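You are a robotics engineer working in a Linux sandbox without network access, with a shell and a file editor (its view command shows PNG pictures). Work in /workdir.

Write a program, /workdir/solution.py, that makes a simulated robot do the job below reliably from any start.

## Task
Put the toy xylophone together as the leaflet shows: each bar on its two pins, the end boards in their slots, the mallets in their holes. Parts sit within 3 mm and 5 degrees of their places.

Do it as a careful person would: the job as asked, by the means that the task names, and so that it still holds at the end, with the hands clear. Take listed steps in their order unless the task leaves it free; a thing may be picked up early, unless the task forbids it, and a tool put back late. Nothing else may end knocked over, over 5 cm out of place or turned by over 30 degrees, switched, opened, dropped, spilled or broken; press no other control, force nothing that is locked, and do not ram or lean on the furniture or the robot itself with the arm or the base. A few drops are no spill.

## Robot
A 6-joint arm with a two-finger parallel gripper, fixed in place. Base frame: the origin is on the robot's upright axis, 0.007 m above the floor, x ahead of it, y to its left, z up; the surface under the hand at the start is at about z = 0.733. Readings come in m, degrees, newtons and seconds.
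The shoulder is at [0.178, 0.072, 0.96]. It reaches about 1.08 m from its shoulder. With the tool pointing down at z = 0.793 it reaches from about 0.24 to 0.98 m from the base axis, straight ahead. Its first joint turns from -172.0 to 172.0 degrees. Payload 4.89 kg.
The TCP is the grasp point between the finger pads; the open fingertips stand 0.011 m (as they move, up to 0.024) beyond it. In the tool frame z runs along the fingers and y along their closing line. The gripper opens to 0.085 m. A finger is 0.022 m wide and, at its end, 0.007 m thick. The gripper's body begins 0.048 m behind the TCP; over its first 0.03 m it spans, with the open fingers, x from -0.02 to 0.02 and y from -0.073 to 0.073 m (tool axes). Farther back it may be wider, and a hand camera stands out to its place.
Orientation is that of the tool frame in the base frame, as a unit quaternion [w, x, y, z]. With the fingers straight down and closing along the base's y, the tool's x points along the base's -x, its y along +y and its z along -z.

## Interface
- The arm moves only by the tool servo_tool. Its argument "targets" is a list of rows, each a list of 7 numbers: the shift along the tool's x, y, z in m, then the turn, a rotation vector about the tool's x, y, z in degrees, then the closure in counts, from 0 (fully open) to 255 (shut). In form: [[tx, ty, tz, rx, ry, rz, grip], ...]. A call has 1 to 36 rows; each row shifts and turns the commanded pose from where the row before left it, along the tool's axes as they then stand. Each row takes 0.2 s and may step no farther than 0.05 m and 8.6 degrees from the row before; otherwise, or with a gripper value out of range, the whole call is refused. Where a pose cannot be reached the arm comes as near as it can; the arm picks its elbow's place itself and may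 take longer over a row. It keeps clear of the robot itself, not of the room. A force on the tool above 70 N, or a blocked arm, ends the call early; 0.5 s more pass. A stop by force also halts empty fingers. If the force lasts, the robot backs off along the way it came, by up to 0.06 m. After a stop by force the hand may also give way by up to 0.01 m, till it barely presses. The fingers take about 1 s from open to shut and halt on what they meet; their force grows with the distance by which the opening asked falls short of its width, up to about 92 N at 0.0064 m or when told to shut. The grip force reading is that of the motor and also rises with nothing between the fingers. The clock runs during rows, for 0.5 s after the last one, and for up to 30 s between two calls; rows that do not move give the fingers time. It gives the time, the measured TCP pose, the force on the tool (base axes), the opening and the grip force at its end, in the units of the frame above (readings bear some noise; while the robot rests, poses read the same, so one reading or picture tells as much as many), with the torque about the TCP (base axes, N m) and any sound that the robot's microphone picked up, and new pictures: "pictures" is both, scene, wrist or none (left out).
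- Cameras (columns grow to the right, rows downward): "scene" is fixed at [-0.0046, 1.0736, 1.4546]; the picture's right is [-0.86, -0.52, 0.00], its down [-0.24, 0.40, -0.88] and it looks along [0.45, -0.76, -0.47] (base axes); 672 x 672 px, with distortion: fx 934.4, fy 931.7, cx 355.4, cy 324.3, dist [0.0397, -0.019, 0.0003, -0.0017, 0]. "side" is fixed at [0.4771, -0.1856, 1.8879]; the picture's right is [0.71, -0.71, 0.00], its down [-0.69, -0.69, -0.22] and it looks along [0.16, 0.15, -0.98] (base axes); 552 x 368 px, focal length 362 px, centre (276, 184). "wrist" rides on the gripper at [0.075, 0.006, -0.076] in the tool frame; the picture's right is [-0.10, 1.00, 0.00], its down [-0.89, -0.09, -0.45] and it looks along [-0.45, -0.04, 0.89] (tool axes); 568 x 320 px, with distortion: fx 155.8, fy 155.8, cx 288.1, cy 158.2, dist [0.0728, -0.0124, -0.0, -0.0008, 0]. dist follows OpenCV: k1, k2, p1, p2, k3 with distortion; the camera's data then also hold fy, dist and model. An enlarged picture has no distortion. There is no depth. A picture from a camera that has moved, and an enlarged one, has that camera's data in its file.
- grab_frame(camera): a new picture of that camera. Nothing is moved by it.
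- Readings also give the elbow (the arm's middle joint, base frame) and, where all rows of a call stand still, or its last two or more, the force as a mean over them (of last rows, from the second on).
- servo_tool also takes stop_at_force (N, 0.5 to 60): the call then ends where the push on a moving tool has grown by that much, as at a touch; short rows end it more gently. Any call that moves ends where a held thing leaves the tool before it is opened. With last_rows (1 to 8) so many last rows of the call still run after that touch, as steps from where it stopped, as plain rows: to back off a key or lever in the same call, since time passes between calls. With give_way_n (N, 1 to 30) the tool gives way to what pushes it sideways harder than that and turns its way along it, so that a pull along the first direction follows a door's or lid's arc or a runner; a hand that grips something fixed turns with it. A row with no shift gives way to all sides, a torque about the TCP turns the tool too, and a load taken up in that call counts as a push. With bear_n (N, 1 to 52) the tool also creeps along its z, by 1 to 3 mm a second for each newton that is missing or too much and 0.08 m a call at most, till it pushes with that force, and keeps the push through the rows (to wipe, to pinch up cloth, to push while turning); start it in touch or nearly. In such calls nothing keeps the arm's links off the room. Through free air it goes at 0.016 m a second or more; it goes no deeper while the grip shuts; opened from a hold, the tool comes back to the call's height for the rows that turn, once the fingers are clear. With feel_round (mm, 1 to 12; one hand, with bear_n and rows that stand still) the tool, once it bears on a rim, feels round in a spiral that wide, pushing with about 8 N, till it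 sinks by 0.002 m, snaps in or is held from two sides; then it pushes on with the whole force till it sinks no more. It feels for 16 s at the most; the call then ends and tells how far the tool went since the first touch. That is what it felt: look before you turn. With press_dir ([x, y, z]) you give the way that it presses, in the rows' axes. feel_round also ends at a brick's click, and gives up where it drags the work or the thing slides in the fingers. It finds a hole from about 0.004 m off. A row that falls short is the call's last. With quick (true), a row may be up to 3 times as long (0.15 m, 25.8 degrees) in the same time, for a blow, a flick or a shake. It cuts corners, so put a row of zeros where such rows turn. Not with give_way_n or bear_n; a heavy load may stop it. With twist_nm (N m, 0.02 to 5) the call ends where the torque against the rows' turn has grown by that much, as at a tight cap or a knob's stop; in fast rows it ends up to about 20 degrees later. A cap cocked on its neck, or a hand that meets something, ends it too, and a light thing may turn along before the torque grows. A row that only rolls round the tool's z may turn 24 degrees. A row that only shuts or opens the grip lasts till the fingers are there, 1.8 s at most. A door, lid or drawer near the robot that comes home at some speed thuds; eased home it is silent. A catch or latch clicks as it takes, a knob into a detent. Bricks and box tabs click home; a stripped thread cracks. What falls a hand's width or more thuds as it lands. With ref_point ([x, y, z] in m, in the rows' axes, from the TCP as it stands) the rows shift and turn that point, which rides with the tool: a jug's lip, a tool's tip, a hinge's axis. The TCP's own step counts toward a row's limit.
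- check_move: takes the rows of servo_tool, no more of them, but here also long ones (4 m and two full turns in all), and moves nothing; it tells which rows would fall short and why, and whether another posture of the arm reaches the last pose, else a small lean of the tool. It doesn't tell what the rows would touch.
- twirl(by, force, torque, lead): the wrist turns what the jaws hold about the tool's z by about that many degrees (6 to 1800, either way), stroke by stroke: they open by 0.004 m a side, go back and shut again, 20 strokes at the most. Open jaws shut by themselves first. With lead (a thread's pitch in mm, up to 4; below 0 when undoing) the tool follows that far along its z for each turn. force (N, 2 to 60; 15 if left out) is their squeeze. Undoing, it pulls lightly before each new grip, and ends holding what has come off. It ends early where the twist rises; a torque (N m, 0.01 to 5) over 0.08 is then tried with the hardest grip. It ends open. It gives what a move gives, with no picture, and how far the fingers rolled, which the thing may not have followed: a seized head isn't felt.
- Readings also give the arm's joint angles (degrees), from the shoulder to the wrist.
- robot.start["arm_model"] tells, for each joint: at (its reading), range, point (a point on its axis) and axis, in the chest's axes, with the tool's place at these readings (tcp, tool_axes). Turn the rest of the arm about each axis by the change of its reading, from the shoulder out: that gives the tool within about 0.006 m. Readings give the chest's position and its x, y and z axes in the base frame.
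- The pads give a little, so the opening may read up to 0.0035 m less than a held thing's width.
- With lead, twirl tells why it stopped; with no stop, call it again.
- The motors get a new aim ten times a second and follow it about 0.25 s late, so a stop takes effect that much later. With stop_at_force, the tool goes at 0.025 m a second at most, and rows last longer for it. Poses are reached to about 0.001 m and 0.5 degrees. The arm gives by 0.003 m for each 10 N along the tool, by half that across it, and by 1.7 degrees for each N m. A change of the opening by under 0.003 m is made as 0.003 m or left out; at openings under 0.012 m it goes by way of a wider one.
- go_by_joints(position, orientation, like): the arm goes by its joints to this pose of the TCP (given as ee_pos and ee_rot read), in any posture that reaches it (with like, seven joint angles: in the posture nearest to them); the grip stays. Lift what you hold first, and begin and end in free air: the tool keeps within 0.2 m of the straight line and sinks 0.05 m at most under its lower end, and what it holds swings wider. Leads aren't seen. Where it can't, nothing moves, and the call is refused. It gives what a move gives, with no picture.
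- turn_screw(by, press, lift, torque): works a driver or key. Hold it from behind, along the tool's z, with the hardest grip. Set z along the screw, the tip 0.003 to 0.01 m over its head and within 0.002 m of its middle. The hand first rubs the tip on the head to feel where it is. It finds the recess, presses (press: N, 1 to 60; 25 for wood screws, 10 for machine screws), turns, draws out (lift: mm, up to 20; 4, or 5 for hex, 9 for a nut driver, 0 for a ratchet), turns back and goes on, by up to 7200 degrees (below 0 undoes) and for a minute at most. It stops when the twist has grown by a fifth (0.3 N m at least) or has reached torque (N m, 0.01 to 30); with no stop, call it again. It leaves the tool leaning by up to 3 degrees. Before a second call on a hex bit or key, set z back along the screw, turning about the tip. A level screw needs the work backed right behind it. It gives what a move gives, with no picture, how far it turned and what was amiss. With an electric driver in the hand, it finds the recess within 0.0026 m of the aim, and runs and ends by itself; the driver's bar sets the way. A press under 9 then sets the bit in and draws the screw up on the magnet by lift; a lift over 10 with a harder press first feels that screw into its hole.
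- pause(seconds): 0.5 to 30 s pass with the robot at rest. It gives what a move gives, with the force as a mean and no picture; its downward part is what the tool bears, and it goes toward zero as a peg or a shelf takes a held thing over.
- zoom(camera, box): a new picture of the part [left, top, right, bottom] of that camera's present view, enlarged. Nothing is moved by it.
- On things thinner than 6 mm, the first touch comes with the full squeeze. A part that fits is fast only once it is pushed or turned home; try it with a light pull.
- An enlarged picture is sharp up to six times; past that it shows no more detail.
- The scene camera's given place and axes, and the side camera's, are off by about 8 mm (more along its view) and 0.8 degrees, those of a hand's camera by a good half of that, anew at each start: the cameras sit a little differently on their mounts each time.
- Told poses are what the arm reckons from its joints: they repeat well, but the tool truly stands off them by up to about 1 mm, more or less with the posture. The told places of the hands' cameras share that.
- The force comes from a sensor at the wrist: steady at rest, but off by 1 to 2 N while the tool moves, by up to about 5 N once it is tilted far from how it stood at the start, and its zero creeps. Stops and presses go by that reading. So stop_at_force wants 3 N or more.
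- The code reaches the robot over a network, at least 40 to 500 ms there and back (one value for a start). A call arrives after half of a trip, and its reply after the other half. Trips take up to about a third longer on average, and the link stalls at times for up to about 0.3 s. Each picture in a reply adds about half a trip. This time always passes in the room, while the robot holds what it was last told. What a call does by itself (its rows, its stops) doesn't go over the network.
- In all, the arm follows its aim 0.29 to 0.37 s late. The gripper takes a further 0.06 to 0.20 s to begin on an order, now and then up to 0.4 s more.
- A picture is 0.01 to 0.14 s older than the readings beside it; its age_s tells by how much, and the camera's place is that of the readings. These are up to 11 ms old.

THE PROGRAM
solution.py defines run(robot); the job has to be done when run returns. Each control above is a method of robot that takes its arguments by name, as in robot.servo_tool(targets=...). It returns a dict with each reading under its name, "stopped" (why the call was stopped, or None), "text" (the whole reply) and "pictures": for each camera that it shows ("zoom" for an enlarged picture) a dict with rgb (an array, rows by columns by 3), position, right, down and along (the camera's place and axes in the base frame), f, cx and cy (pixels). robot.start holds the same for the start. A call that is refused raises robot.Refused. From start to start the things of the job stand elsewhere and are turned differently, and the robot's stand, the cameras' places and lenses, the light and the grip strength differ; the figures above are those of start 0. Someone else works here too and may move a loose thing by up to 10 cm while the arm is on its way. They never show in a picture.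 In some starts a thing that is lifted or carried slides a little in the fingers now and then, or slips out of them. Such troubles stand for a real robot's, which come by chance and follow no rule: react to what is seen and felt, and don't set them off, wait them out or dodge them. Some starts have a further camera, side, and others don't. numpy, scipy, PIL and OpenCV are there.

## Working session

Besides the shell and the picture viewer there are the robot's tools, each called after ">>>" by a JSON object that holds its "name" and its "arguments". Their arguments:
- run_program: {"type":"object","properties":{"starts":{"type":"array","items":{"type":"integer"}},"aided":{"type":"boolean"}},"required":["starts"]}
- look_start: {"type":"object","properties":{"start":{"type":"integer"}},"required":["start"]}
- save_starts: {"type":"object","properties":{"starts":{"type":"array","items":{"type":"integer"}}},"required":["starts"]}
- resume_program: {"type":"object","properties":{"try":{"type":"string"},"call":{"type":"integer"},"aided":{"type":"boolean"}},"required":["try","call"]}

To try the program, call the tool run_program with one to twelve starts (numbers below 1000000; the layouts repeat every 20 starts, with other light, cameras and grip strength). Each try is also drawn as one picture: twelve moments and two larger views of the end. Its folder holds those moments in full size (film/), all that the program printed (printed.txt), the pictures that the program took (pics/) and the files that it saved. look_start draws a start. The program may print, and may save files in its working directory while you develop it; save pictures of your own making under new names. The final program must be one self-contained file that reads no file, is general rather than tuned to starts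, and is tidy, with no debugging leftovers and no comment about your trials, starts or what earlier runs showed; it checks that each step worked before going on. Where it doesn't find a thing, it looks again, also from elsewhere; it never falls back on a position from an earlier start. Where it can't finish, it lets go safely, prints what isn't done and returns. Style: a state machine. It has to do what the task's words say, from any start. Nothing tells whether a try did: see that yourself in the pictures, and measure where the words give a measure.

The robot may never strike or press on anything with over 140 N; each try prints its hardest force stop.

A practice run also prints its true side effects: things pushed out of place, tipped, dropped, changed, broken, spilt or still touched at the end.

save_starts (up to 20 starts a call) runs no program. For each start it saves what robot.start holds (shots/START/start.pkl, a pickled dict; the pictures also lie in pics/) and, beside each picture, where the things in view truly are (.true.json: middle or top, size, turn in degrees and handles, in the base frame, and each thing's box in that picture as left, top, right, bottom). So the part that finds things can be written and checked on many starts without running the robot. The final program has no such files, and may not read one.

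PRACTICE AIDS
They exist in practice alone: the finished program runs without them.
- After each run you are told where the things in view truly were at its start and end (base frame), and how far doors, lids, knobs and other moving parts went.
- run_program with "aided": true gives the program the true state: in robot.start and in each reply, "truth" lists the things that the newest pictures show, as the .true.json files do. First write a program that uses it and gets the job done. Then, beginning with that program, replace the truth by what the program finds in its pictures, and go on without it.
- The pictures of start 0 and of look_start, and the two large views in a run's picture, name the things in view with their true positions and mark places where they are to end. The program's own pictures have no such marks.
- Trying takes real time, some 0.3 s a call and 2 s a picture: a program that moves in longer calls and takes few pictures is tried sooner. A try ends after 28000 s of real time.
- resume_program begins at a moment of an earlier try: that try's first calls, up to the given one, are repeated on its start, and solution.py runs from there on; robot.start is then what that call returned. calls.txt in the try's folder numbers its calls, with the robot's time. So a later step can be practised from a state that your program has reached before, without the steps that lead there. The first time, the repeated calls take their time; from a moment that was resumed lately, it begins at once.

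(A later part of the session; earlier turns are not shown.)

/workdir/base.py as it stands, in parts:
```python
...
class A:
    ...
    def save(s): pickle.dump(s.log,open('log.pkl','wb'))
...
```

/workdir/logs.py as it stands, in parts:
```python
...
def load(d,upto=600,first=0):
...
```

View /workdir/runs/019_start1063/film.png

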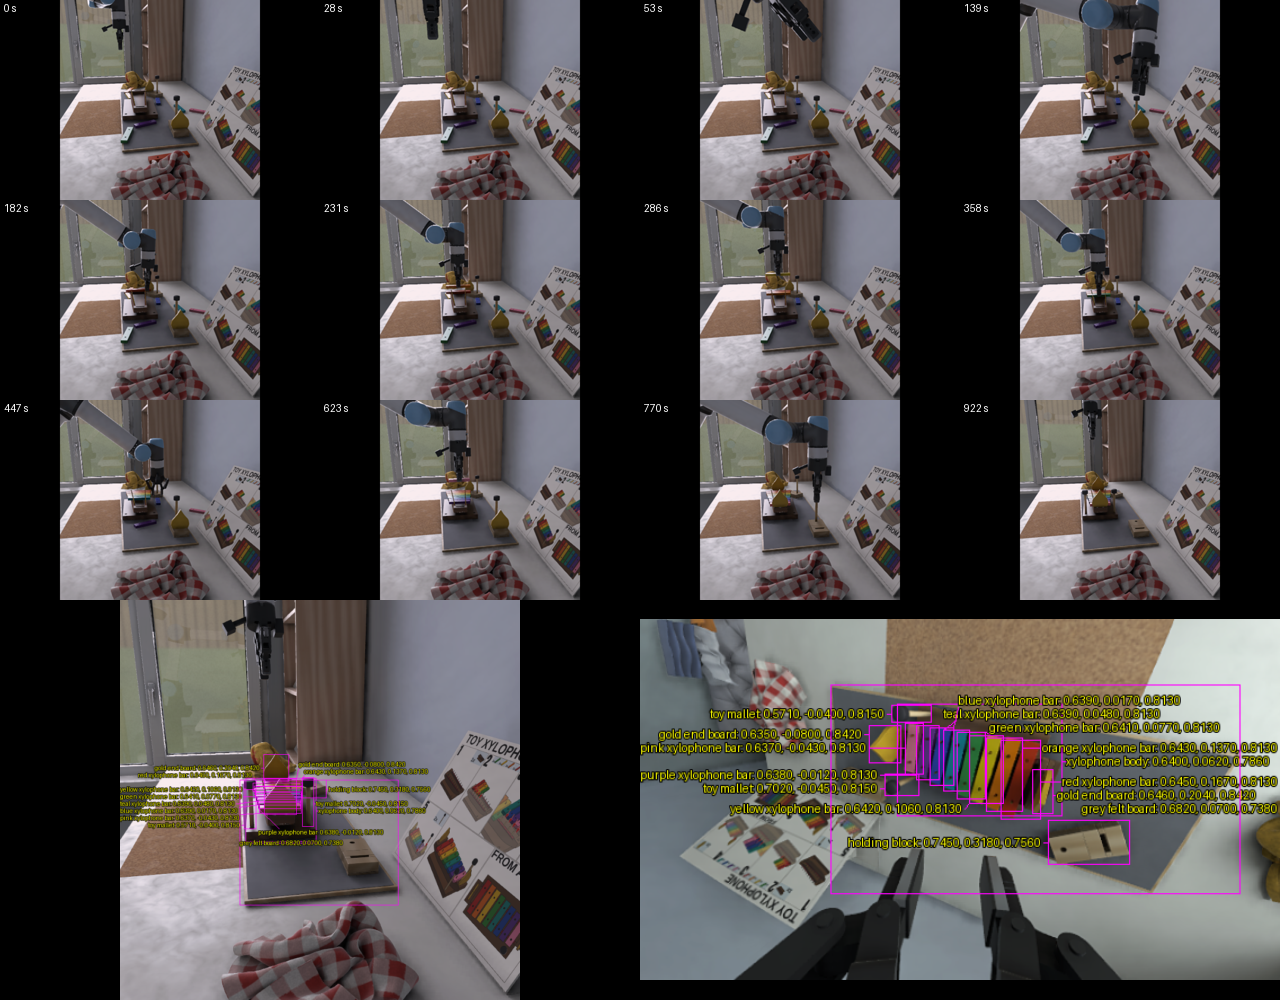

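```bash
cd /workdir; python3 -c "
from PIL import Image
print(Image.open('runs/019_start1063/film.png').size, Image.open('runs/019_start1063/film/11_922s.png').size)"
```

```text
(1280, 1000) (640, 400)
```

>>> {"name": "run_program", "arguments": {"starts": [1252,1273,1294,1315,1336,1357,1378,1399]}}

```text
start 1252: the program ran to its end; ended at 845 s after 414 calls; force stops 0; side effects: none; picture: runs/020_start1252/film.png
truly, at the start (base frame, m): xylophone body middle [0.601, 0.039, 0.785], turned -86.0 degrees; red xylophone bar middle [0.469, -0.277, 0.75], turned 108.0 degrees; orange xylophone bar middle [0.586, 0.344, 0.75], turned -112.0 degrees; yellow xylophone bar middle [0.576, 0.22, 0.75], turned 87.0 degrees; green xylophone bar middle [0.576, -0.417, 0.739], turned -104.0 degrees; teal xylophone bar middle [0.642, 0.396, 0.75], turned -99.0 degrees; blue xylophone bar middle [0.582, -0.31, 0.75], turned 170.0 degrees; purple xylophone bar middle [0.55, -0.192, 0.75], turned -42.0 degrees; pink xylophone bar middle [0.61, 0.282, 0.75], turned 80.0 degrees; gold end board middle [0.705, 0.321, 0.795], turned 121.0 degrees; toy mallet middle [0.74, 0.264, 0.811], turned 90.0 degrees; gold end board middle [0.699, -0.224, 0.795], turned 38.0 degrees; toy mallet middle [0.646, -0.265, 0.811], turned -178.0 degrees; holding block middle [0.72, 0.296, 0.756], turned -59.0 degrees
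truly, at the end (base frame, m): xylophone body middle [0.601, 0.039, 0.785], turned -86.0 degrees; red xylophone bar middle [0.593, 0.139, 0.81], turned 94.0 degrees; orange xylophone bar middle [0.595, 0.111, 0.81], turned -86.0 degrees; yellow xylophone bar middle [0.597, 0.081, 0.81], turned 94.0 degrees; green xylophone bar middle [0.6, 0.054, 0.81], turned -85.0 degrees; teal xylophone bar middle [0.601, 0.025, 0.81], turned -87.0 degrees; blue xylophone bar middle [0.603, -0.003, 0.81], turned -86.0 degrees; purple xylophone bar middle [0.605, -0.031, 0.81], turned -87.0 degrees; pink xylophone bar middle [0.607, -0.06, 0.81], turned 94.0 degrees; gold end board middle [0.591, 0.175, 0.838], turned 94.0 degrees; toy mallet middle [0.67, -0.055, 0.812], turned 66.0 degrees; gold end board middle [0.61, -0.096, 0.838], turned 94.0 degrees; toy mallet middle [0.544, -0.064, 0.812], turned 178.0 degrees; grey felt board middle [0.628, 0.024, 0.739], turned -94.0 degrees; holding block middle [0.72, 0.297, 0.756], turned -59.0 degrees
The xylophone is complete.

start 1273: the program ran to its end; ended at 811 s after 408 calls; force stops 0; side effects: none; picture: runs/020_start1273/film.png
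truly, at the start (base frame, m): xylophone body middle [0.721, -0.047, 0.797], turned -89.0 degrees; red xylophone bar middle [0.7, 0.163, 0.758], turned 84.0 degrees; orange xylophone bar middle [0.671, 0.379, 0.754], turned 76.0 degrees; yellow xylophone bar middle [0.858, -0.19, 0.758], turned -45.0 degrees; green xylophone bar middle [0.684, -0.495, 0.747], turned 97.0 degrees; teal xylophone bar middle [0.673, 0.273, 0.758], turned 106.0 degrees; blue xylophone bar middle [0.59, -0.277, 0.758], turned 108.0 degrees; purple xylophone bar middle [0.693, 0.215, 0.758], turned 80.0 degrees; pink xylophone bar middle [0.656, -0.385, 0.758], turned -125.0 degrees; gold end board middle [0.847, 0.179, 0.809], turned -95.0 degrees; toy mallet middle [0.854, 0.253, 0.827], turned -129.0 degrees; gold end board middle [0.798, -0.381, 0.809], turned -95.0 degrees; toy mallet middle [0.805, -0.307, 0.827], turned -146.0 degrees; grey felt board middle [0.744, -0.05, 0.746], turned -95.0 degrees
truly, at the end (base frame, m): xylophone body middle [0.721, -0.047, 0.797], turned -89.0 degrees; red xylophone bar middle [0.718, 0.065, 0.826], turned 91.0 degrees; orange xylophone bar middle [0.72, 0.032, 0.826], turned 91.0 degrees; yellow xylophone bar middle [0.72, 0.001, 0.826], turned -88.0 degrees; green xylophone bar middle [0.72, -0.031, 0.826], turned 91.0 degrees; teal xylophone bar middle [0.721, -0.062, 0.826], turned 91.0 degrees; blue xylophone bar middle [0.722, -0.095, 0.826], turned 90.0 degrees; purple xylophone bar middle [0.723, -0.127, 0.826], turned 91.0 degrees; pink xylophone bar middle [0.723, -0.159, 0.826], turned -89.0 degrees; gold end board middle [0.718, 0.105, 0.857], turned -89.0 degrees; toy mallet middle [0.793, -0.157, 0.828], turned -171.0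 degrees; gold end board middle [0.724, -0.199, 0.857], turned -89.0 degrees; toy mallet middle [0.652, -0.159, 0.828], turned -161.0 degrees; grey felt board middle [0.744, -0.05, 0.746], turned -95.0 degrees; holding block middle [0.85, 0.211, 0.765], turned 85.0 degrees
The xylophone is complete.

start 1294: the program ran to its end; ended at 967 s after 444 calls; force stops 0; side effects: none; picture: runs/020_start1294/film.png
truly, at the start (base frame, m): xylophone body middle [0.664, -0.159, 0.783], turned -93.0 degrees; red xylophone bar middle [0.562, -0.607, 0.737], turned 87.0 degrees; orange xylophone bar middle [0.543, 0.273, 0.737], turned -65.0 degrees; yellow xylophone bar middle [0.629, 0.059, 0.748], turned -141.0 degrees; green xylophone bar middle [0.549, -0.491, 0.748], turned 133.0 degrees; teal xylophone bar middle [0.808, 0.187, 0.748], turned -85.0 degrees; blue xylophone bar middle [0.591, -0.342, 0.748], turned -96.0 degrees; purple xylophone bar middle [0.805, -0.072, 0.748], turned -4.0 degrees; pink xylophone bar middle [0.758, -0.52, 0.748], turned 76.0 degrees; gold end board middle [0.779, 0.05, 0.794], turned -79.0 degrees; toy mallet middle [0.766, 0.116, 0.81], turned -177.0 degrees; gold end board middle [0.743, -0.441, 0.794], turned -121.0 degrees; toy mallet middle [0.778, -0.383, 0.81], turned 55.0 degrees
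truly, at the end (base frame, m): xylophone body middle [0.664, -0.159, 0.783], turned -93.0 degrees; red xylophone bar middle [0.67, -0.059, 0.809], turned 87.0 degrees; orange xylophone bar middle [0.668, -0.088, 0.809], turned -94.0 degrees; yellow xylophone bar middle [0.667, -0.116, 0.809], turned -93.0 degrees; green xylophone bar middle [0.665, -0.145, 0.809], turned 88.0 degrees; teal xylophone bar middle [0.663, -0.174, 0.809], turned -93.0 degrees; blue xylophone bar middle [0.661, -0.202, 0.809], turned -93.0 degrees; purple xylophone bar middle [0.661, -0.231, 0.809], turned 88.0 degrees; pink xylophone bar middle [0.659, -0.259, 0.809], turned 87.0 degrees; gold end board middle [0.672, -0.022, 0.837], turned -93.0 degrees; toy mallet middle [0.596, -0.255, 0.811], turned 142.0 degrees; gold end board middle [0.657, -0.296, 0.837], turned -93.0 degrees; toy mallet middle [0.721, -0.263, 0.811], turned 50.0 degrees; grey felt board middle [0.697, -0.161, 0.737], turned -93.0 degrees; holding block middle [0.773, 0.078, 0.754], turned 101.0 degrees
The xylophone is complete.

start 1315: the program ran to its end; ended at 962 s after 412 calls; force stops 0; side effects: none; picture: runs/020_start1315/film.png
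truly, at the start (base frame, m): xylophone body middle [0.69, -0.003, 0.794], turned -108.0 degrees; red xylophone bar middle [0.642, -0.274, 0.759], turned 100.0 degrees; orange xylophone bar middle [0.8, 0.373, 0.759], turned 80.0 degrees; yellow xylophone bar middle [0.674, 0.198, 0.759], turned -95.0 degrees; green xylophone bar middle [0.615, -0.407, 0.759], turned 171.0 degrees; teal xylophone bar middle [0.657, -0.199, 0.759], turned 109.0 degrees; blue xylophone bar middle [0.605, 0.355, 0.759], turned -65.0 degrees; purple xylophone bar middle [0.641, 0.271, 0.759], turned -78.0 degrees; pink xylophone bar middle [0.696, -0.335, 0.759], turned -170.0 degrees; gold end board middle [0.791, 0.228, 0.804], turned -91.0 degrees; toy mallet middle [0.792, 0.293, 0.82], turned 101.0 degrees; gold end board middle [0.789, -0.279, 0.804], turned 82.0 degrees; toy mallet middle [0.78, -0.343, 0.82], turned -45.0 degrees; yellow t-shirt middle [0.696, 0.559, 0.775], its own corners (two of the hem, then the upper outer ends) [[0.7, 0.48, 0.744], [0.692, 0.552, 0.744], [0.796, 0.606, 0.744], [0.619, 0.505, 0.744]], the middle of its top edge [0.72, 0.642, 0.748], 21% lying open
truly, at the end (base frame, m): xylophone body middle [0.69, -0.003, 0.794], turned -108.0 degrees; red xylophone bar middle [0.72, 0.09, 0.819], turned 71.0 degrees; orange xylophone bar middle [0.712, 0.064, 0.819], turned 72.0 degrees; yellow xylophone bar middle [0.703, 0.037, 0.819], turned -108.0 degrees; green xylophone bar middle [0.694, 0.011, 0.819], turned -110.0 degrees; teal xylophone bar middle [0.685, -0.015, 0.819], turned 72.0 degrees; blue xylophone bar middle [0.676, -0.043, 0.819], turned -108.0 degrees; purple xylophone bar middle [0.669, -0.069, 0.819], turned -108.0 degrees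; pink xylophone bar middle [0.659, -0.095, 0.819], turned -108.0 degrees; gold end board middle [0.731, 0.125, 0.846], turned -108.0 degrees; toy mallet middle [0.601, -0.077, 0.821], turned 71.0 degrees; gold end board middle [0.648, -0.129, 0.846], turned 72.0 degrees; toy mallet middle [0.718, -0.115, 0.821], turned -42.0 degrees; grey felt board middle [0.712, -0.01, 0.748], turned -92.0 degrees; holding block middle [0.791, 0.256, 0.765], turned 89.0 degrees
The xylophone is complete.

start 1336: the program ran to its end; ended at 868 s after 423 calls; force stops 0; side effects: none; picture: runs/020_start1336/film.png
truly, at the start (base frame, m): xylophone body middle [0.759, -0.091, 0.798], turned -98.0 degrees; red xylophone bar middle [0.661, 0.094, 0.763], turned 100.0 degrees; orange xylophone bar middle [0.725, 0.251, 0.763], turned 71.0 degrees; yellow xylophone bar middle [0.71, -0.363, 0.763], turned 77.0 degrees; green xylophone bar middle [0.74, -0.307, 0.763], turned -78.0 degrees; teal xylophone bar middle [0.754, 0.32, 0.762], turned -51.0 degrees; blue xylophone bar middle [0.822, -0.494, 0.763], turned -117.0 degrees; purple xylophone bar middle [0.725, 0.18, 0.763], turned 105.0 degrees; pink xylophone bar middle [0.899, -0.223, 0.763], turned -99.0 degrees; gold end board middle [0.857, 0.151, 0.809], turned -84.0 degrees; toy mallet middle [0.85, 0.217, 0.825], turned 145.0 degrees; gold end board middle [0.849, -0.421, 0.809], turned -95.0 degrees; toy mallet middle [0.855, -0.355, 0.825], turned -18.0 degrees
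truly, at the end (base frame, m): xylophone body middle [0.759, -0.091, 0.798], turned -98.0 degrees; red xylophone bar middle [0.773, 0.009, 0.824], turned 82.0 degrees; orange xylophone bar middle [0.768, -0.02, 0.824], turned 81.0 degrees; yellow xylophone bar middle [0.765, -0.048, 0.824], turned 82.0 degrees; green xylophone bar middle [0.761, -0.076, 0.824], turned -97.0 degrees; teal xylophone bar middle [0.756, -0.106, 0.824], turned -98.0 degrees; blue xylophone bar middle [0.753, -0.134, 0.824], turned -98.0 degrees; purple xylophone bar middle [0.748, -0.161, 0.824], turned 81.0 degrees; pink xylophone bar middle [0.744, -0.19, 0.824], turned -98.0 degrees; gold end board middle [0.777, 0.045, 0.852], turned -98.0 degrees; toy mallet middle [0.682, -0.181, 0.826], turned 112.0 degrees; gold end board middle [0.739, -0.226, 0.852], turned -98.0 degrees; toy mallet middle [0.807, -0.199, 0.826], turned -22.0 degrees; grey felt board middle [0.781, -0.095, 0.752], turned -91.0 degrees; holding block middle [0.854, 0.179, 0.769], turned 96.0 degrees
The xylophone is complete.

start 1357: the program ran to its end; ended at 955 s after 437 calls; force stops 0; side effects: none; picture: runs/020_start1357/film.png
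truly, at the start (base frame, m): xylophone body middle [0.594, 0.006, 0.785], turned -95.0 degrees; red xylophone bar middle [0.748, -0.151, 0.749], turned -123.0 degrees; orange xylophone bar middle [0.605, 0.221, 0.75], turned 69.0 degrees; yellow xylophone bar middle [0.735, 0.139, 0.75], turned -35.0 degrees; green xylophone bar middle [0.664, -0.433, 0.745], turned -74.0 degrees; teal xylophone bar middle [0.586, 0.296, 0.75], turned -92.0 degrees; blue xylophone bar middle [0.489, -0.201, 0.75], turned 14.0 degrees; purple xylophone bar middle [0.662, 0.4, 0.75], turned -71.0 degrees; pink xylophone bar middle [0.478, -0.339, 0.75], turned 172.0 degrees; gold end board middle [0.734, 0.248, 0.796], turned -104.0 degrees; toy mallet middle [0.75, 0.313, 0.812], turned -119.0 degrees; gold end board middle [0.692, -0.306, 0.796], turned -93.0 degrees; toy mallet middle [0.695, -0.239, 0.812], turned 125.0 degrees; yellow t-shirt middle [0.65, 0.572, 0.766], its own corners (two of the hem, then the upper outer ends) [[0.648, 0.493, 0.735], [0.646, 0.565, 0.735], [0.753, 0.612, 0.735], [0.569, 0.524, 0.735]], the middle of its top edge [0.681, 0.653, 0.739], 21% lying open; holding block middle [0.741, 0.276, 0.756], turned 76.0 degrees
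truly, at the end (base frame, m): xylophone body middle [0.594, 0.006, 0.785], turned -95.0 degrees; red xylophone bar middle [0.603, 0.106, 0.811], turned -96.0 degrees; orange xylophone bar middle [0.601, 0.077, 0.811], turned 84.0 degrees; yellow xylophone bar middle [0.598, 0.049, 0.811], turned -95.0 degrees; green xylophone bar middle [0.595, 0.021, 0.811], turned -94.0 degrees; teal xylophone bar middle [0.592, -0.008, 0.811], turned -96.0 degrees; blue xylophone bar middle [0.59, -0.036, 0.811], turned 85.0 degrees; purple xylophone bar middle [0.587, -0.065, 0.811], turned -96.0 degrees; pink xylophone bar middle [0.585, -0.093, 0.811], turned -95.0 degrees; gold end board middle [0.607, 0.142, 0.839], turned -95.0 degrees; toy mallet middle [0.647, -0.099, 0.813], turned -159.0 degrees; gold end board middle [0.582, -0.129, 0.839], turned -95.0 degrees; toy mallet middle [0.523, -0.087, 0.813], turned 110.0 degrees; grey felt board middle [0.627, 0.003, 0.739], turned -95.0 degrees; holding block middle [0.741, 0.276, 0.756], turned 76.0 degrees
The xylophone is complete.

start 1378: the program ran to its end; ended at 992 s after 435 calls; force stops 0; side effects: none; picture: runs/020_start1378/film.png
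truly, at the start (base frame, m): xylophone body middle [0.656, 0.11, 0.796], turned -85.0 degrees; red xylophone bar middle [0.654, -0.148, 0.756], turned -82.0 degrees; orange xylophone bar middle [0.601, 0.448, 0.756], turned 113.0 degrees; yellow xylophone bar middle [0.652, 0.322, 0.756], turned -102.0 degrees; green xylophone bar middle [0.606, -0.297, 0.756], turned -128.0 degrees; teal xylophone bar middle [0.641, 0.551, 0.746], turned 90.0 degrees; blue xylophone bar middle [0.546, -0.049, 0.746], turned -170.0 degrees; purple xylophone bar middle [0.573, 0.375, 0.756], turned 111.0 degrees; pink xylophone bar middle [0.732, -0.289, 0.755], turned -150.0 degrees; gold end board middle [0.723, 0.42, 0.808], turned 116.0 degrees; toy mallet middle [0.756, 0.352, 0.827], turned -120.0 degrees; gold end board middle [0.811, -0.161, 0.808], turned -76.0 degrees; toy mallet middle [0.793, -0.087, 0.827], turned 76.0 degrees
truly, at the end (base frame, m): xylophone body middle [0.656, 0.11, 0.796], turned -85.0 degrees; red xylophone bar middle [0.646, 0.223, 0.825], turned -85.0 degrees; orange xylophone bar middle [0.65, 0.191, 0.825], turned 95.0 degrees; yellow xylophone bar middle [0.651, 0.158, 0.825], turned -86.0 degrees; green xylophone bar middle [0.654, 0.126, 0.825], turned -85.0 degrees; teal xylophone bar middle [0.658, 0.094, 0.825], turned 96.0 degrees; blue xylophone bar middle [0.662, 0.062, 0.825], turned -86.0 degrees; purple xylophone bar middle [0.664, 0.03, 0.825], turned 94.0 degrees; pink xylophone bar middle [0.667, -0.003, 0.825], turned -83.0 degrees; gold end board middle [0.642, 0.264, 0.857], turned 96.0 degrees; toy mallet middle [0.739, 0.004, 0.828], turned -154.0 degrees; gold end board middle [0.671, -0.044, 0.857], turned -85.0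 degrees; toy mallet middle [0.595, -0.009, 0.828], turned 63.0 degrees; grey felt board middle [0.69, 0.113, 0.745], turned -85.0 degrees; holding block middle [0.737, 0.39, 0.763], turned -64.0 degrees
The xylophone is complete.

start 1399: the program ran to its end; ended at 950 s after 430 calls; force stops 0; side effects: none; picture: runs/020_start1399/film.png
truly, at the start (base frame, m): xylophone body middle [0.656, 0.008, 0.795], turned -94.0 degrees; red xylophone bar middle [0.866, -0.089, 0.751], turned -69.0 degrees; orange xylophone bar middle [0.662, 0.225, 0.756], turned 71.0 degrees; yellow xylophone bar middle [0.606, 0.288, 0.756], turned 71.0 degrees; green xylophone bar middle [0.396, -0.321, 0.745], turned 10.0 degrees; teal xylophone bar middle [0.631, 0.391, 0.756], turned 171.0 degrees; blue xylophone bar middle [0.611, -0.196, 0.756], turned 97.0 degrees; purple xylophone bar middle [0.843, 0.125, 0.753], turned -144.0 degrees; pink xylophone bar middle [0.625, -0.282, 0.756], turned -18.0 degrees; gold end board middle [0.791, 0.211, 0.807], turned -92.0 degrees; toy mallet middle [0.794, 0.285, 0.825], turned 32.0 degrees; gold end board middle [0.734, -0.278, 0.807], turned -87.0 degrees; toy mallet middle [0.729, -0.204, 0.825], turned 2.0 degrees; grey felt board middle [0.689, 0.006, 0.744], turned -94.0 degrees; holding block middle [0.732, -0.246, 0.763], turned 94.0 degrees
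truly, at the end (base frame, m): xylophone body middle [0.656, 0.008, 0.795], turned -94.0 degrees; red xylophone bar middle [0.663, 0.119, 0.824], turned -95.0 degrees; orange xylophone bar middle [0.661, 0.088, 0.824], turned 86.0 degrees; yellow xylophone bar middle [0.659, 0.056, 0.824], turned 87.0 degrees; green xylophone bar middle [0.658, 0.025, 0.824], turned 86.0 degrees; teal xylophone bar middle [0.655, -0.008, 0.824], turned 86.0 degrees; blue xylophone bar middle [0.652, -0.039, 0.824], turned 85.0 degrees; purple xylophone bar middle [0.65, -0.071, 0.824], turned 87.0 degrees; pink xylophone bar middle [0.648, -0.103, 0.824], turned 86.0 degrees; gold end board middle [0.666, 0.159, 0.855], turned -94.0 degrees; toy mallet middle [0.719, -0.107, 0.826], turned -2.0 degrees; gold end board middle [0.646, -0.142, 0.855], turned -94.0 degrees; toy mallet middle [0.578, -0.098, 0.826], turned -4.0 degrees; grey felt board middle [0.689, 0.006, 0.744], turned -94.0 degrees; holding block middle [0.792, 0.243, 0.763], turned 88.0 degrees
The xylophone is complete.
```

```bash
cd /workdir && cat > chk020.py <<'E'
import numpy as np,glob,json
D={
1252:((601,39,785,-86),[(593,139,810,94),(595,111,810,-86),(597,81,810,94),(600,54,810,-85),(601,25,810,-87),(603,-3,810,-86),(605,-31,810,-87),(607,-60,810,94)],[(591,175,838,94),(610,-96,838,94)],[(670,-55,812),(544,-64,812)]),
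1273:((721,-47,797,-89),[(718,65,826,91),(720,32,826,91),(720,1,826,-88),(720,-31,826,91),(721,-62,826,91),(722,-95,826,90),(723,-127,826,91),(723,-159,826,-89)],[(718,105,857,-89),(724,-199,857,-89)],[(793,-157,828),(652,-159,828)]),
1294:((664,-159,783,-93),[(670,-59,809,87),(668,-88,809,-94),(667,-116,809,-93),(665,-145,809,88),(663,-174,809,-93),(661,-202,809,-93),(661,-231,809,88),(659,-259,809,87)],[(672,-22,837,-93),(657,-296,837,-93)],[(596,-255,811),(721,-263,811)]),
1315:((690,-3,794,-108),[(720,90,819,71),(712,64,819,72),(703,37,819,-108),(694,11,819,-110),(685,-15,819,72),(676,-43,819,-108),(669,-69,819,-108),(659,-95,819,-108)],[(731,125,846,-108),(648,-129,846,72)],[(601,-77,821),(718,-115,821)]),
1336:((759,-91,798,-98),[(773,9,824,82),(768,-20,824,81),(765,-48,824,82),(761,-76,824,-97),(756,-106,824,-98),(753,-134,824,-98),(748,-161,824,81),(744,-190,824,-98)],[(777,45,852,-98),(739,-226,852,-98)],[(682,-181,826),(807,-199,826)]),
1357:((594,6,785,-95),[(603,106,811,-96),(601,77,811,84),(598,49,811,-95),(595,21,811,-94),(592,-8,811,-96),(590,-36,811,85),(587,-65,811,-96),(585,-93,811,-95)],[(607,142,839,-95),(582,-129,839,-95)],[(647,-99,813),(523,-87,813)]),
1378:((656,110,796,-85),[(646,223,825,-85),(650,191,825,95),(651,158,825,-86),(654,126,825,-85),(658,94,825,96),(662,62,825,-86),(664,30,825,94),(667,-3,825,-83)],[(642,264,857,96),(671,-44,857,-85)],[(739,4,828),(595,-9,828)]),
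1399:((656,8,795,-94),[(663,119,824,-95),(661,88,824,86),(659,56,824,87),(658,25,824,86),(655,-8,824,86),(652,-39,824,85),(650,-71,824,87),(648,-103,824,86)],[(666,159,855,-94),(646,-142,855,-94)],[(719,-107,826),(578,-98,826)]),
}
def scale(k):
    for f in glob.glob('shots/%d/**/*.true.json'%(k%20),recursive=True):
        T=json.load(open(f)); T=T if isinstance(T,list) else next(v for v in T.values() if isinstance(v,list))
        for t in T:
            if 'body' in t['name']: return t['size'][0]/.3163
for k,(b,bars,boards,mallets) in D.items():
    s=scale(k); y=np.radians(b[3]); R=np.array([[np.cos(y),np.sin(y),0],[-np.sin(y),np.cos(y),0],[0,0,1]]); o=np.array(b[:3])-[0,0,43*s]
    L=lambda t:R@(np.array(t[:3])-o); A=lambda t:abs((t[3]-b[3]+90)%180-90)
    e1=[np.linalg.norm(L(t)-s*np.array([(i-3.5)*30,0,70.2])) for i,t in enumerate(bars)]
    e2=[np.linalg.norm(L(t)-s*np.array([np.sign(L(t)[0])*143.2,0,99.6])) for t in boards]
    e3=[np.linalg.norm(L(t)-s*np.array([105.1,np.sign(L(t)[1])*66,71.8])) for t in mallets]
    print(k,'s=%.3f bars %.1f mm %d deg | boards %.1f mm %d deg | mallets %.1f mm'%(s,max(e1),max(map(A,bars)),max(e2),max(map(A,boards)),max(e3)))
E
python3 chk020.py
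python3 - <<'E'
from PIL import Image,ImageDraw
import glob
ds=sorted(glob.glob('/workdir/runs/019_*')+glob.glob('/workdir/runs/020_*'))
for n,part in enumerate((ds[:10],ds[10:])):
    M=Image.new('RGB',(5*400,2*400))
    for i,d in enumerate(part):
        im=Image.open(sorted(glob.glob(d+'/film/*.png'))[-1]).convert('RGB').crop((120,0,520,400))
        ImageDraw.Draw(im).text((4,4),d.split('start')[1],fill='yellow'); M.paste(im,(i%5*400,i//5*400))
    M.save('/workdir/v/end_final_%d.png'%n)
E
head -5 runs/019_start1063/calls.txt | cut -c1-200; ls runs/020_start1399/pics | tail -8
```

```text
1252 s=0.948 bars 1.7 mm 1 deg | boards 1.0 mm 0 deg | mallets 1.7 mm
1273 s=1.062 bars 1.2 mm 1 deg | boards 0.4 mm 0 deg | mallets 1.3 mm
1294 s=0.955 bars 0.9 mm 1 deg | boards 1.0 mm 0 deg | mallets 1.1 mm
1315 s=0.933 bars 1.5 mm 2 deg | boards 1.5 mm 0 deg | mallets 0.4 mm
1336 s=0.955 bars 1.4 mm 1 deg | boards 1.2 mm 0 deg | mallets 1.0 mm
1357 s=0.952 bars 0.8 mm 1 deg | boards 1.2 mm 0 deg | mallets 1.3 mm
1378 s=1.081 bars 1.9 mm 2 deg | boards 1.5 mm 1 deg | mallets 2.4 mm
1399 s=1.059 bars 1.5 mm 1 deg | boards 1.4 mm 0 deg | mallets 1.5 mm
1 0.1 s grab_frame
2 1.8 s servo_tool
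3 3.1 s servo_tool
4 8.6 s servo_tool
5 8.7 s zoom
471_zoom.json
471_zoom.png
473_zoom.json
473_zoom.png
475_zoom.json
475_zoom.png
476_zoom.json
476_zoom.png
```

View /workdir/v/end_final_1.png

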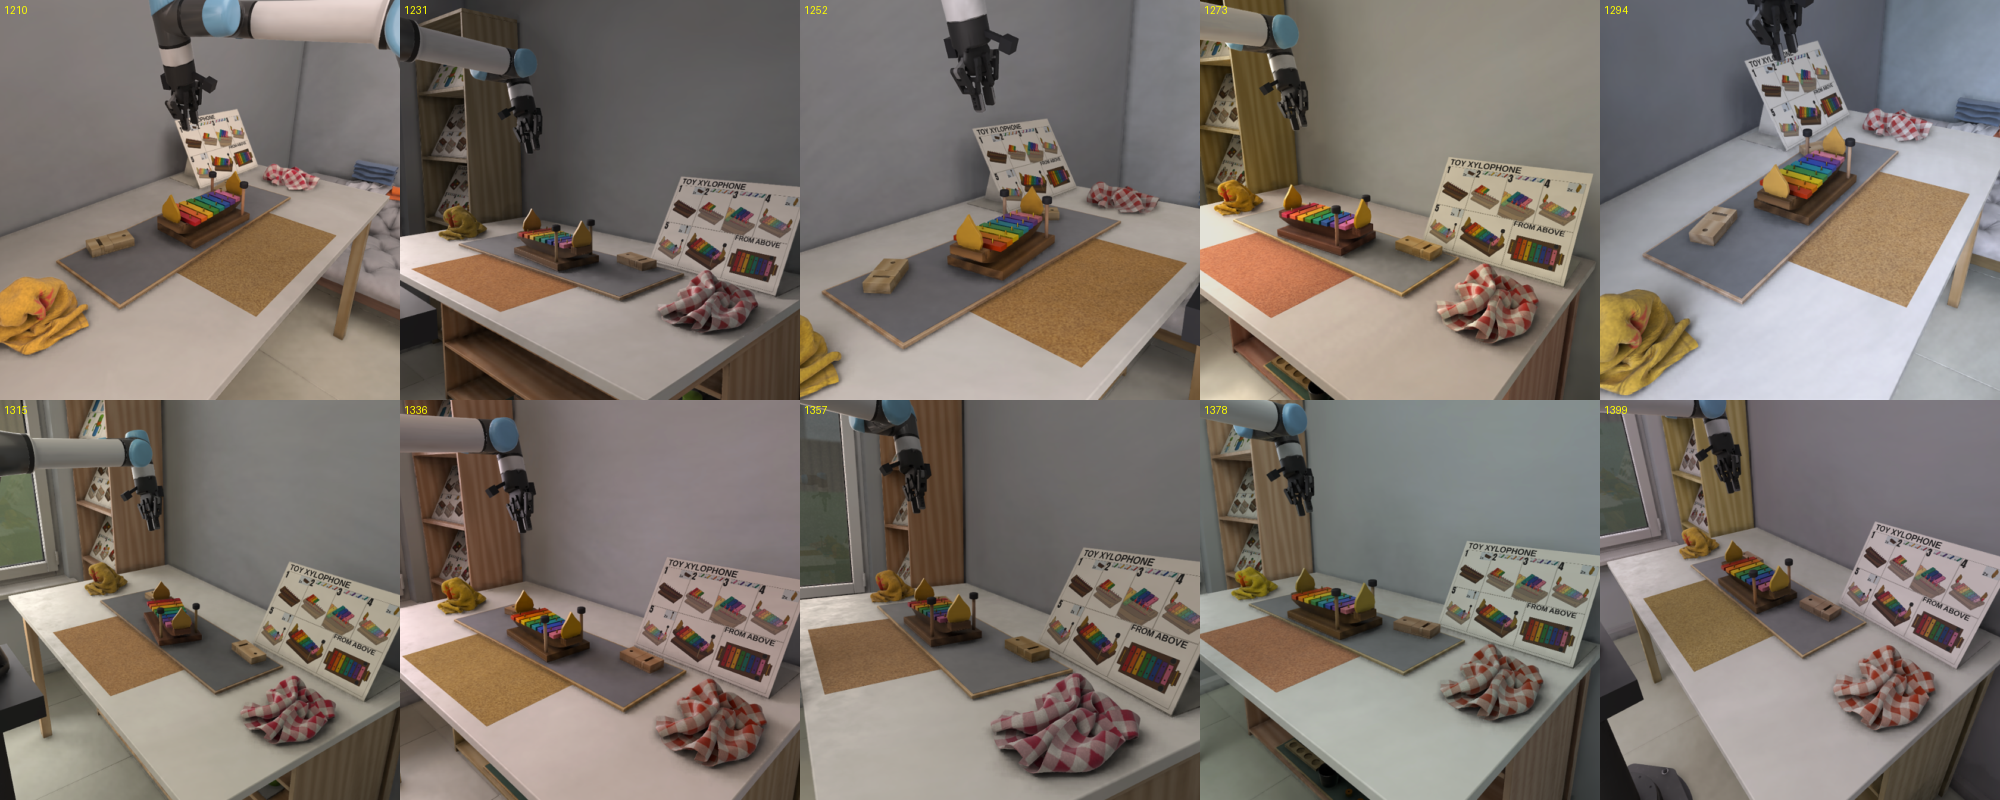

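View /workdir/v/end_final_0.png

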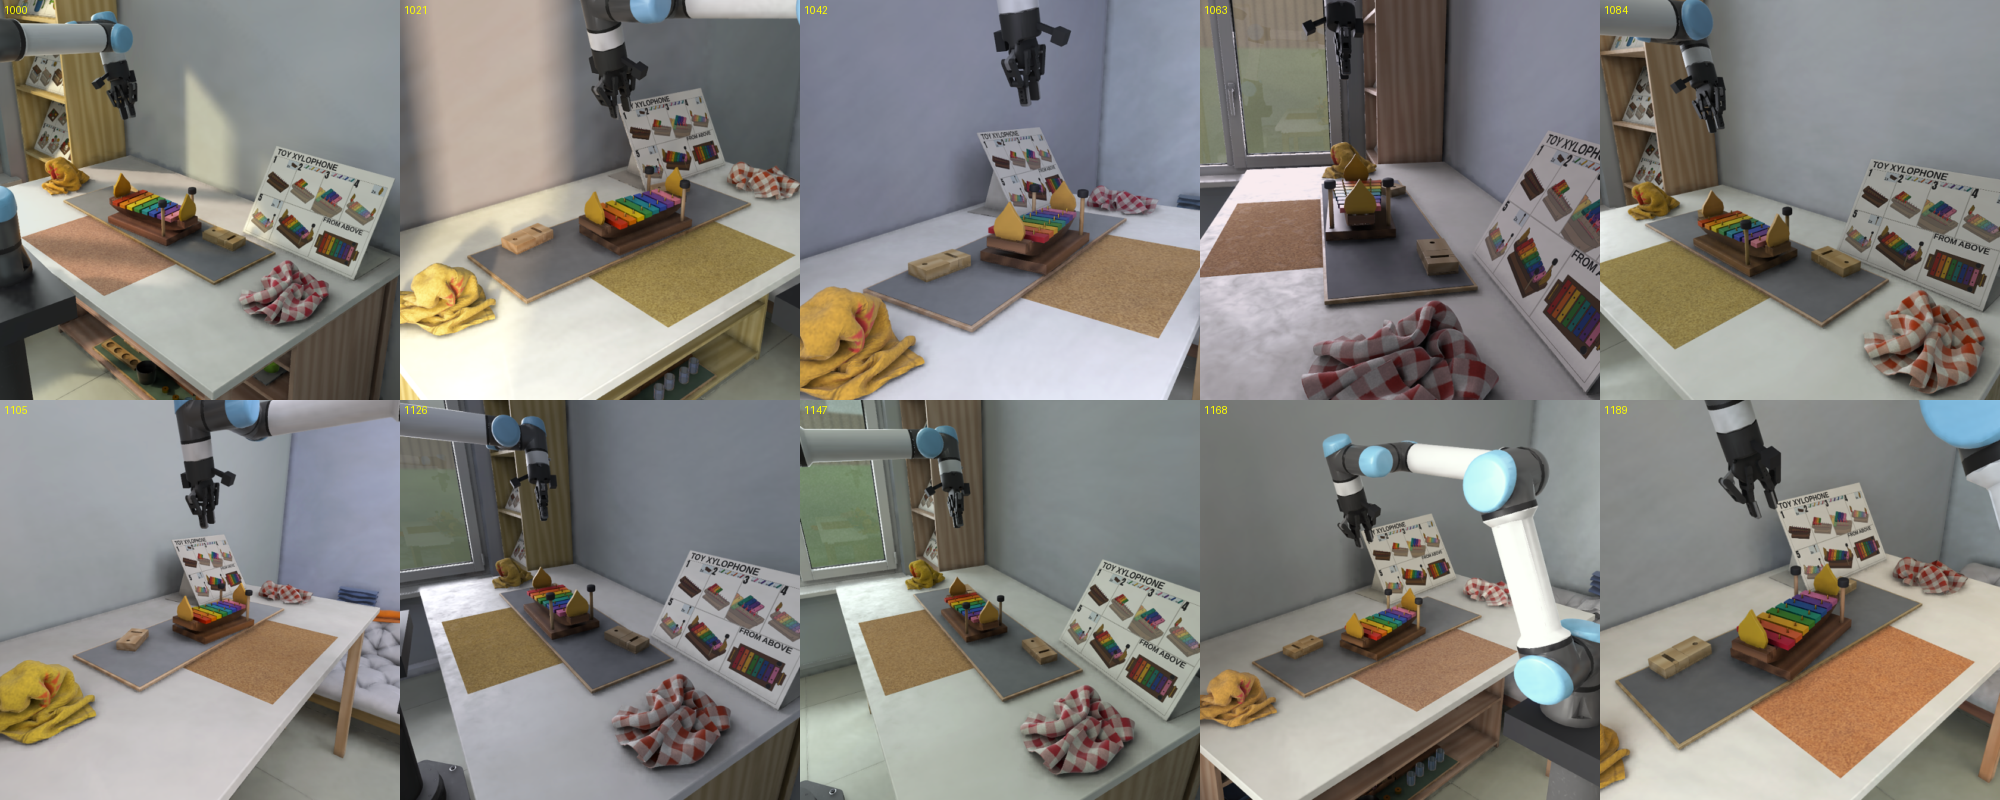

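```bash
cd /workdir && cmp solution.py runs/020_start1399/solution.py && echo same && grep -nE "open\(|pickle|truth|imwrite|np\.load|np\.save|TODO|debug|trial|layout" solution.py; grep -nE "^(import|from) " solution.py; grep -n -B14 -A8 "not in the fingers" solution.py; awk '$2>560 && $2<680' runs/019_start1063/calls.txt | cut -c1-160 | head -90
```

```text
same
14:import collections
15:import copy
16:import enum
17:import functools
18:import itertools
20:import cv2
21:import numpy as np
22:from numpy.linalg import inv as inverse
23:from scipy.spatial import cKDTree
24:from scipy.spatial.transform import Rotation
1370-        part, arm = self.part, self.arm
1371-        depth = arm.hand[2, 3] - release.hand[2, 3] - (release.short if part.drop else -5 * MM)
1372-        touched = not arm.feel(shifted(arm.aim, -depth * UP), force=5)
1373-        part.frame = release.hand @ self.hold
1374-        return (touched or part.drop) and abs(arm.hand[2, 3] - release.hand[2, 3] - release.short) < 3 * MM
1375-
1376-    def let_go(self):
1377-        """Opens a little and draws the hand away; the part is expected where it was set down."""
1378-        self.hold, self.reviewed = None, False
1379-        self.arm.set_opening(min(self.width + LET_GO, FULL_OPENING))
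1380-        self.arm.rise(0.045)
1381-        return State.INSPECT
1382-
1383-    def lose(self):
1384:        print(f"The {self.part.name} is not in the fingers.")
1385-        self.part.frame, self.part.known, self.hold = self.arm.hand @ self.hold, False, None
1386-        return State.SEARCH
1387-
1388-    # -------------------------------------------------------------- states
1389-
1390-    def survey(self):
1391-        """Looks over the whole table and finds everything on it."""
1392-        if self.tries[State.SURVEY] > 3:
267 560.9 s servo_tool
268 561.0 s zoom
269 563.7 s servo_tool
270 565.0 s servo_tool
271 566.7 s servo_tool
272 568.4 s servo_tool
273 570.7 s servo_tool
274 573.2 s servo_tool
275 575.4 s servo_tool
276 578.1 s servo_tool
277 578.2 s zoom
278 580.1 s servo_tool
279 580.2 s zoom
280 582.2 s servo_tool
281 582.2 s zoom
282 584.2 s servo_tool
283 584.3 s zoom
284 589.1 s servo_tool
285 590.4 s servo_tool
286 590.5 s zoom
287 593.4 s servo_tool
288 594.6 s servo_tool
289 594.7 s zoom
290 597.2 s servo_tool
291 600.9 s servo_tool
292 608.2 s servo_tool
293 608.2 s zoom
294 611.0 s servo_tool
295 612.3 s servo_tool
296 613.5 s servo_tool
297 615.0 s servo_tool
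298 616.6 s servo_tool
299 618.3 s servo_tool
300 623.2 s servo_tool
301 627.1 s servo_tool
302 627.2 s zoom
303 627.3 s zoom
304 629.9 s servo_tool
305 632.8 s servo_tool
306 634.7 s servo_tool
307 636.5 s servo_tool
308 639.8 s servo_tool
309 639.9 s zoom
310 642.7 s servo_tool
311 642.8 s zoom
312 643.0 s zoom
313 647.5 s servo_tool
314 647.6 s zoom
315 650.7 s servo_tool
316 650.8 s zoom
317 652.9 s servo_tool
318 656.1 s servo_tool
319 660.2 s servo_tool
320 660.3 s zoom
321 663.0 s servo_tool
322 664.3 s servo_tool
323 666.0 s servo_tool
324 668.3 s servo_tool
325 672.7 s servo_tool
326 676.6 s servo_tool
327 676.7 s zoom
328 676.8 s zoom
```

```bash
cd /workdir && grep -n "self.lose()" -B12 solution.py | sed -n 1,70p; python3 - <<'E'
import glob,json,re
from PIL import Image,ImageDraw
d='/workdir/runs/019_start1063'
calls=[l.split() for l in open(d+'/calls.txt')]
z=[c for c in calls if c[3]=='zoom']
P=sorted(glob.glob(d+'/pics/*_zoom.png'))
print(len(z),len(P))
sel=[(c,p) for c,p in zip(z[::-1],P[::-1]) if 260<=int(c[0])<=302][::-1]
M=Image.new('RGB',(4*450,3*330))
for i,(c,p) in enumerate(sel[:12]):
    im=Image.open(p).convert('RGB'); im.thumbnail((450,330)); ImageDraw.Draw(im).text((4,4),'call %s  %s s'%(c[0],c[1]),fill='yellow'); M.paste(im,(i%4*450,i//4*330))
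M.save('/workdir/v/pink1063.png')
E
```

```text
1493-                raise Trouble(f"there is no room for the fingers at the {part.name}")
1494-            part.known = False
1495-            return State.SEARCH
1496-        arm.set_opening(0)
1497-        if self.travel(shifted(hand, 0.015 * UP)) and not arm.feel(shifted(hand, -4 * MM * UP), force=4):
1498-            arm.move(shifted(arm.aim, shift), step=5 * MM, bear_n=5)
1499-            part.frame = shifted(part.frame, shift)
1500-        return State.SEARCH
1501-
1502-    def carry(self):
1503-        """Brings the part over its place."""
1504-        if not self.arm.gripping:
1505:            return self.lose()
1506-        release, hover = self.release()
1507-        if release is None:
1508-            return State.PARK
1509-        self.tries[State.INSERT] = 0
1510-        return State.INSERT if self.travel(hover) or not self.arm.gripping else State.SEARCH
1511-
1512-    def insert(self):
1513-        """Measures the part against the body, lines it up, and lowers it by feel."""
1514-        part, scene, arm = self.part, self.scene, self.arm
1515-        if not arm.gripping:
1516:            return self.lose()
143 143
```

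View /workdir/v/pink1063.png

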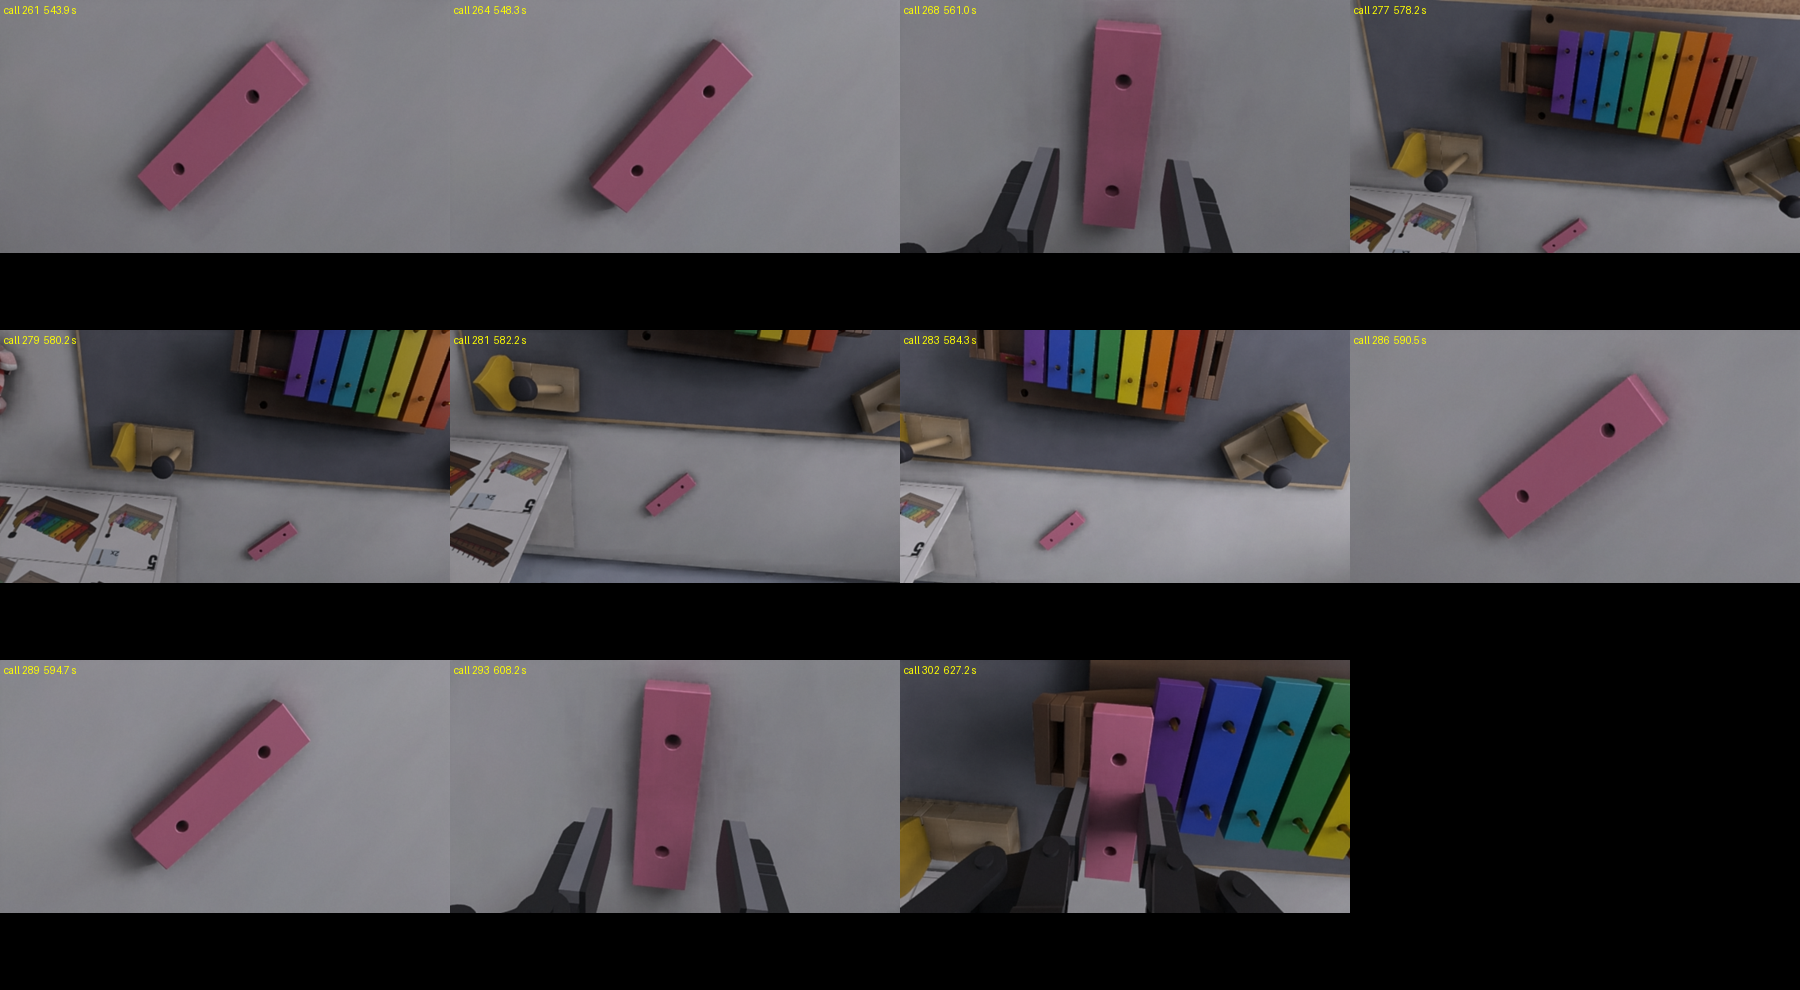

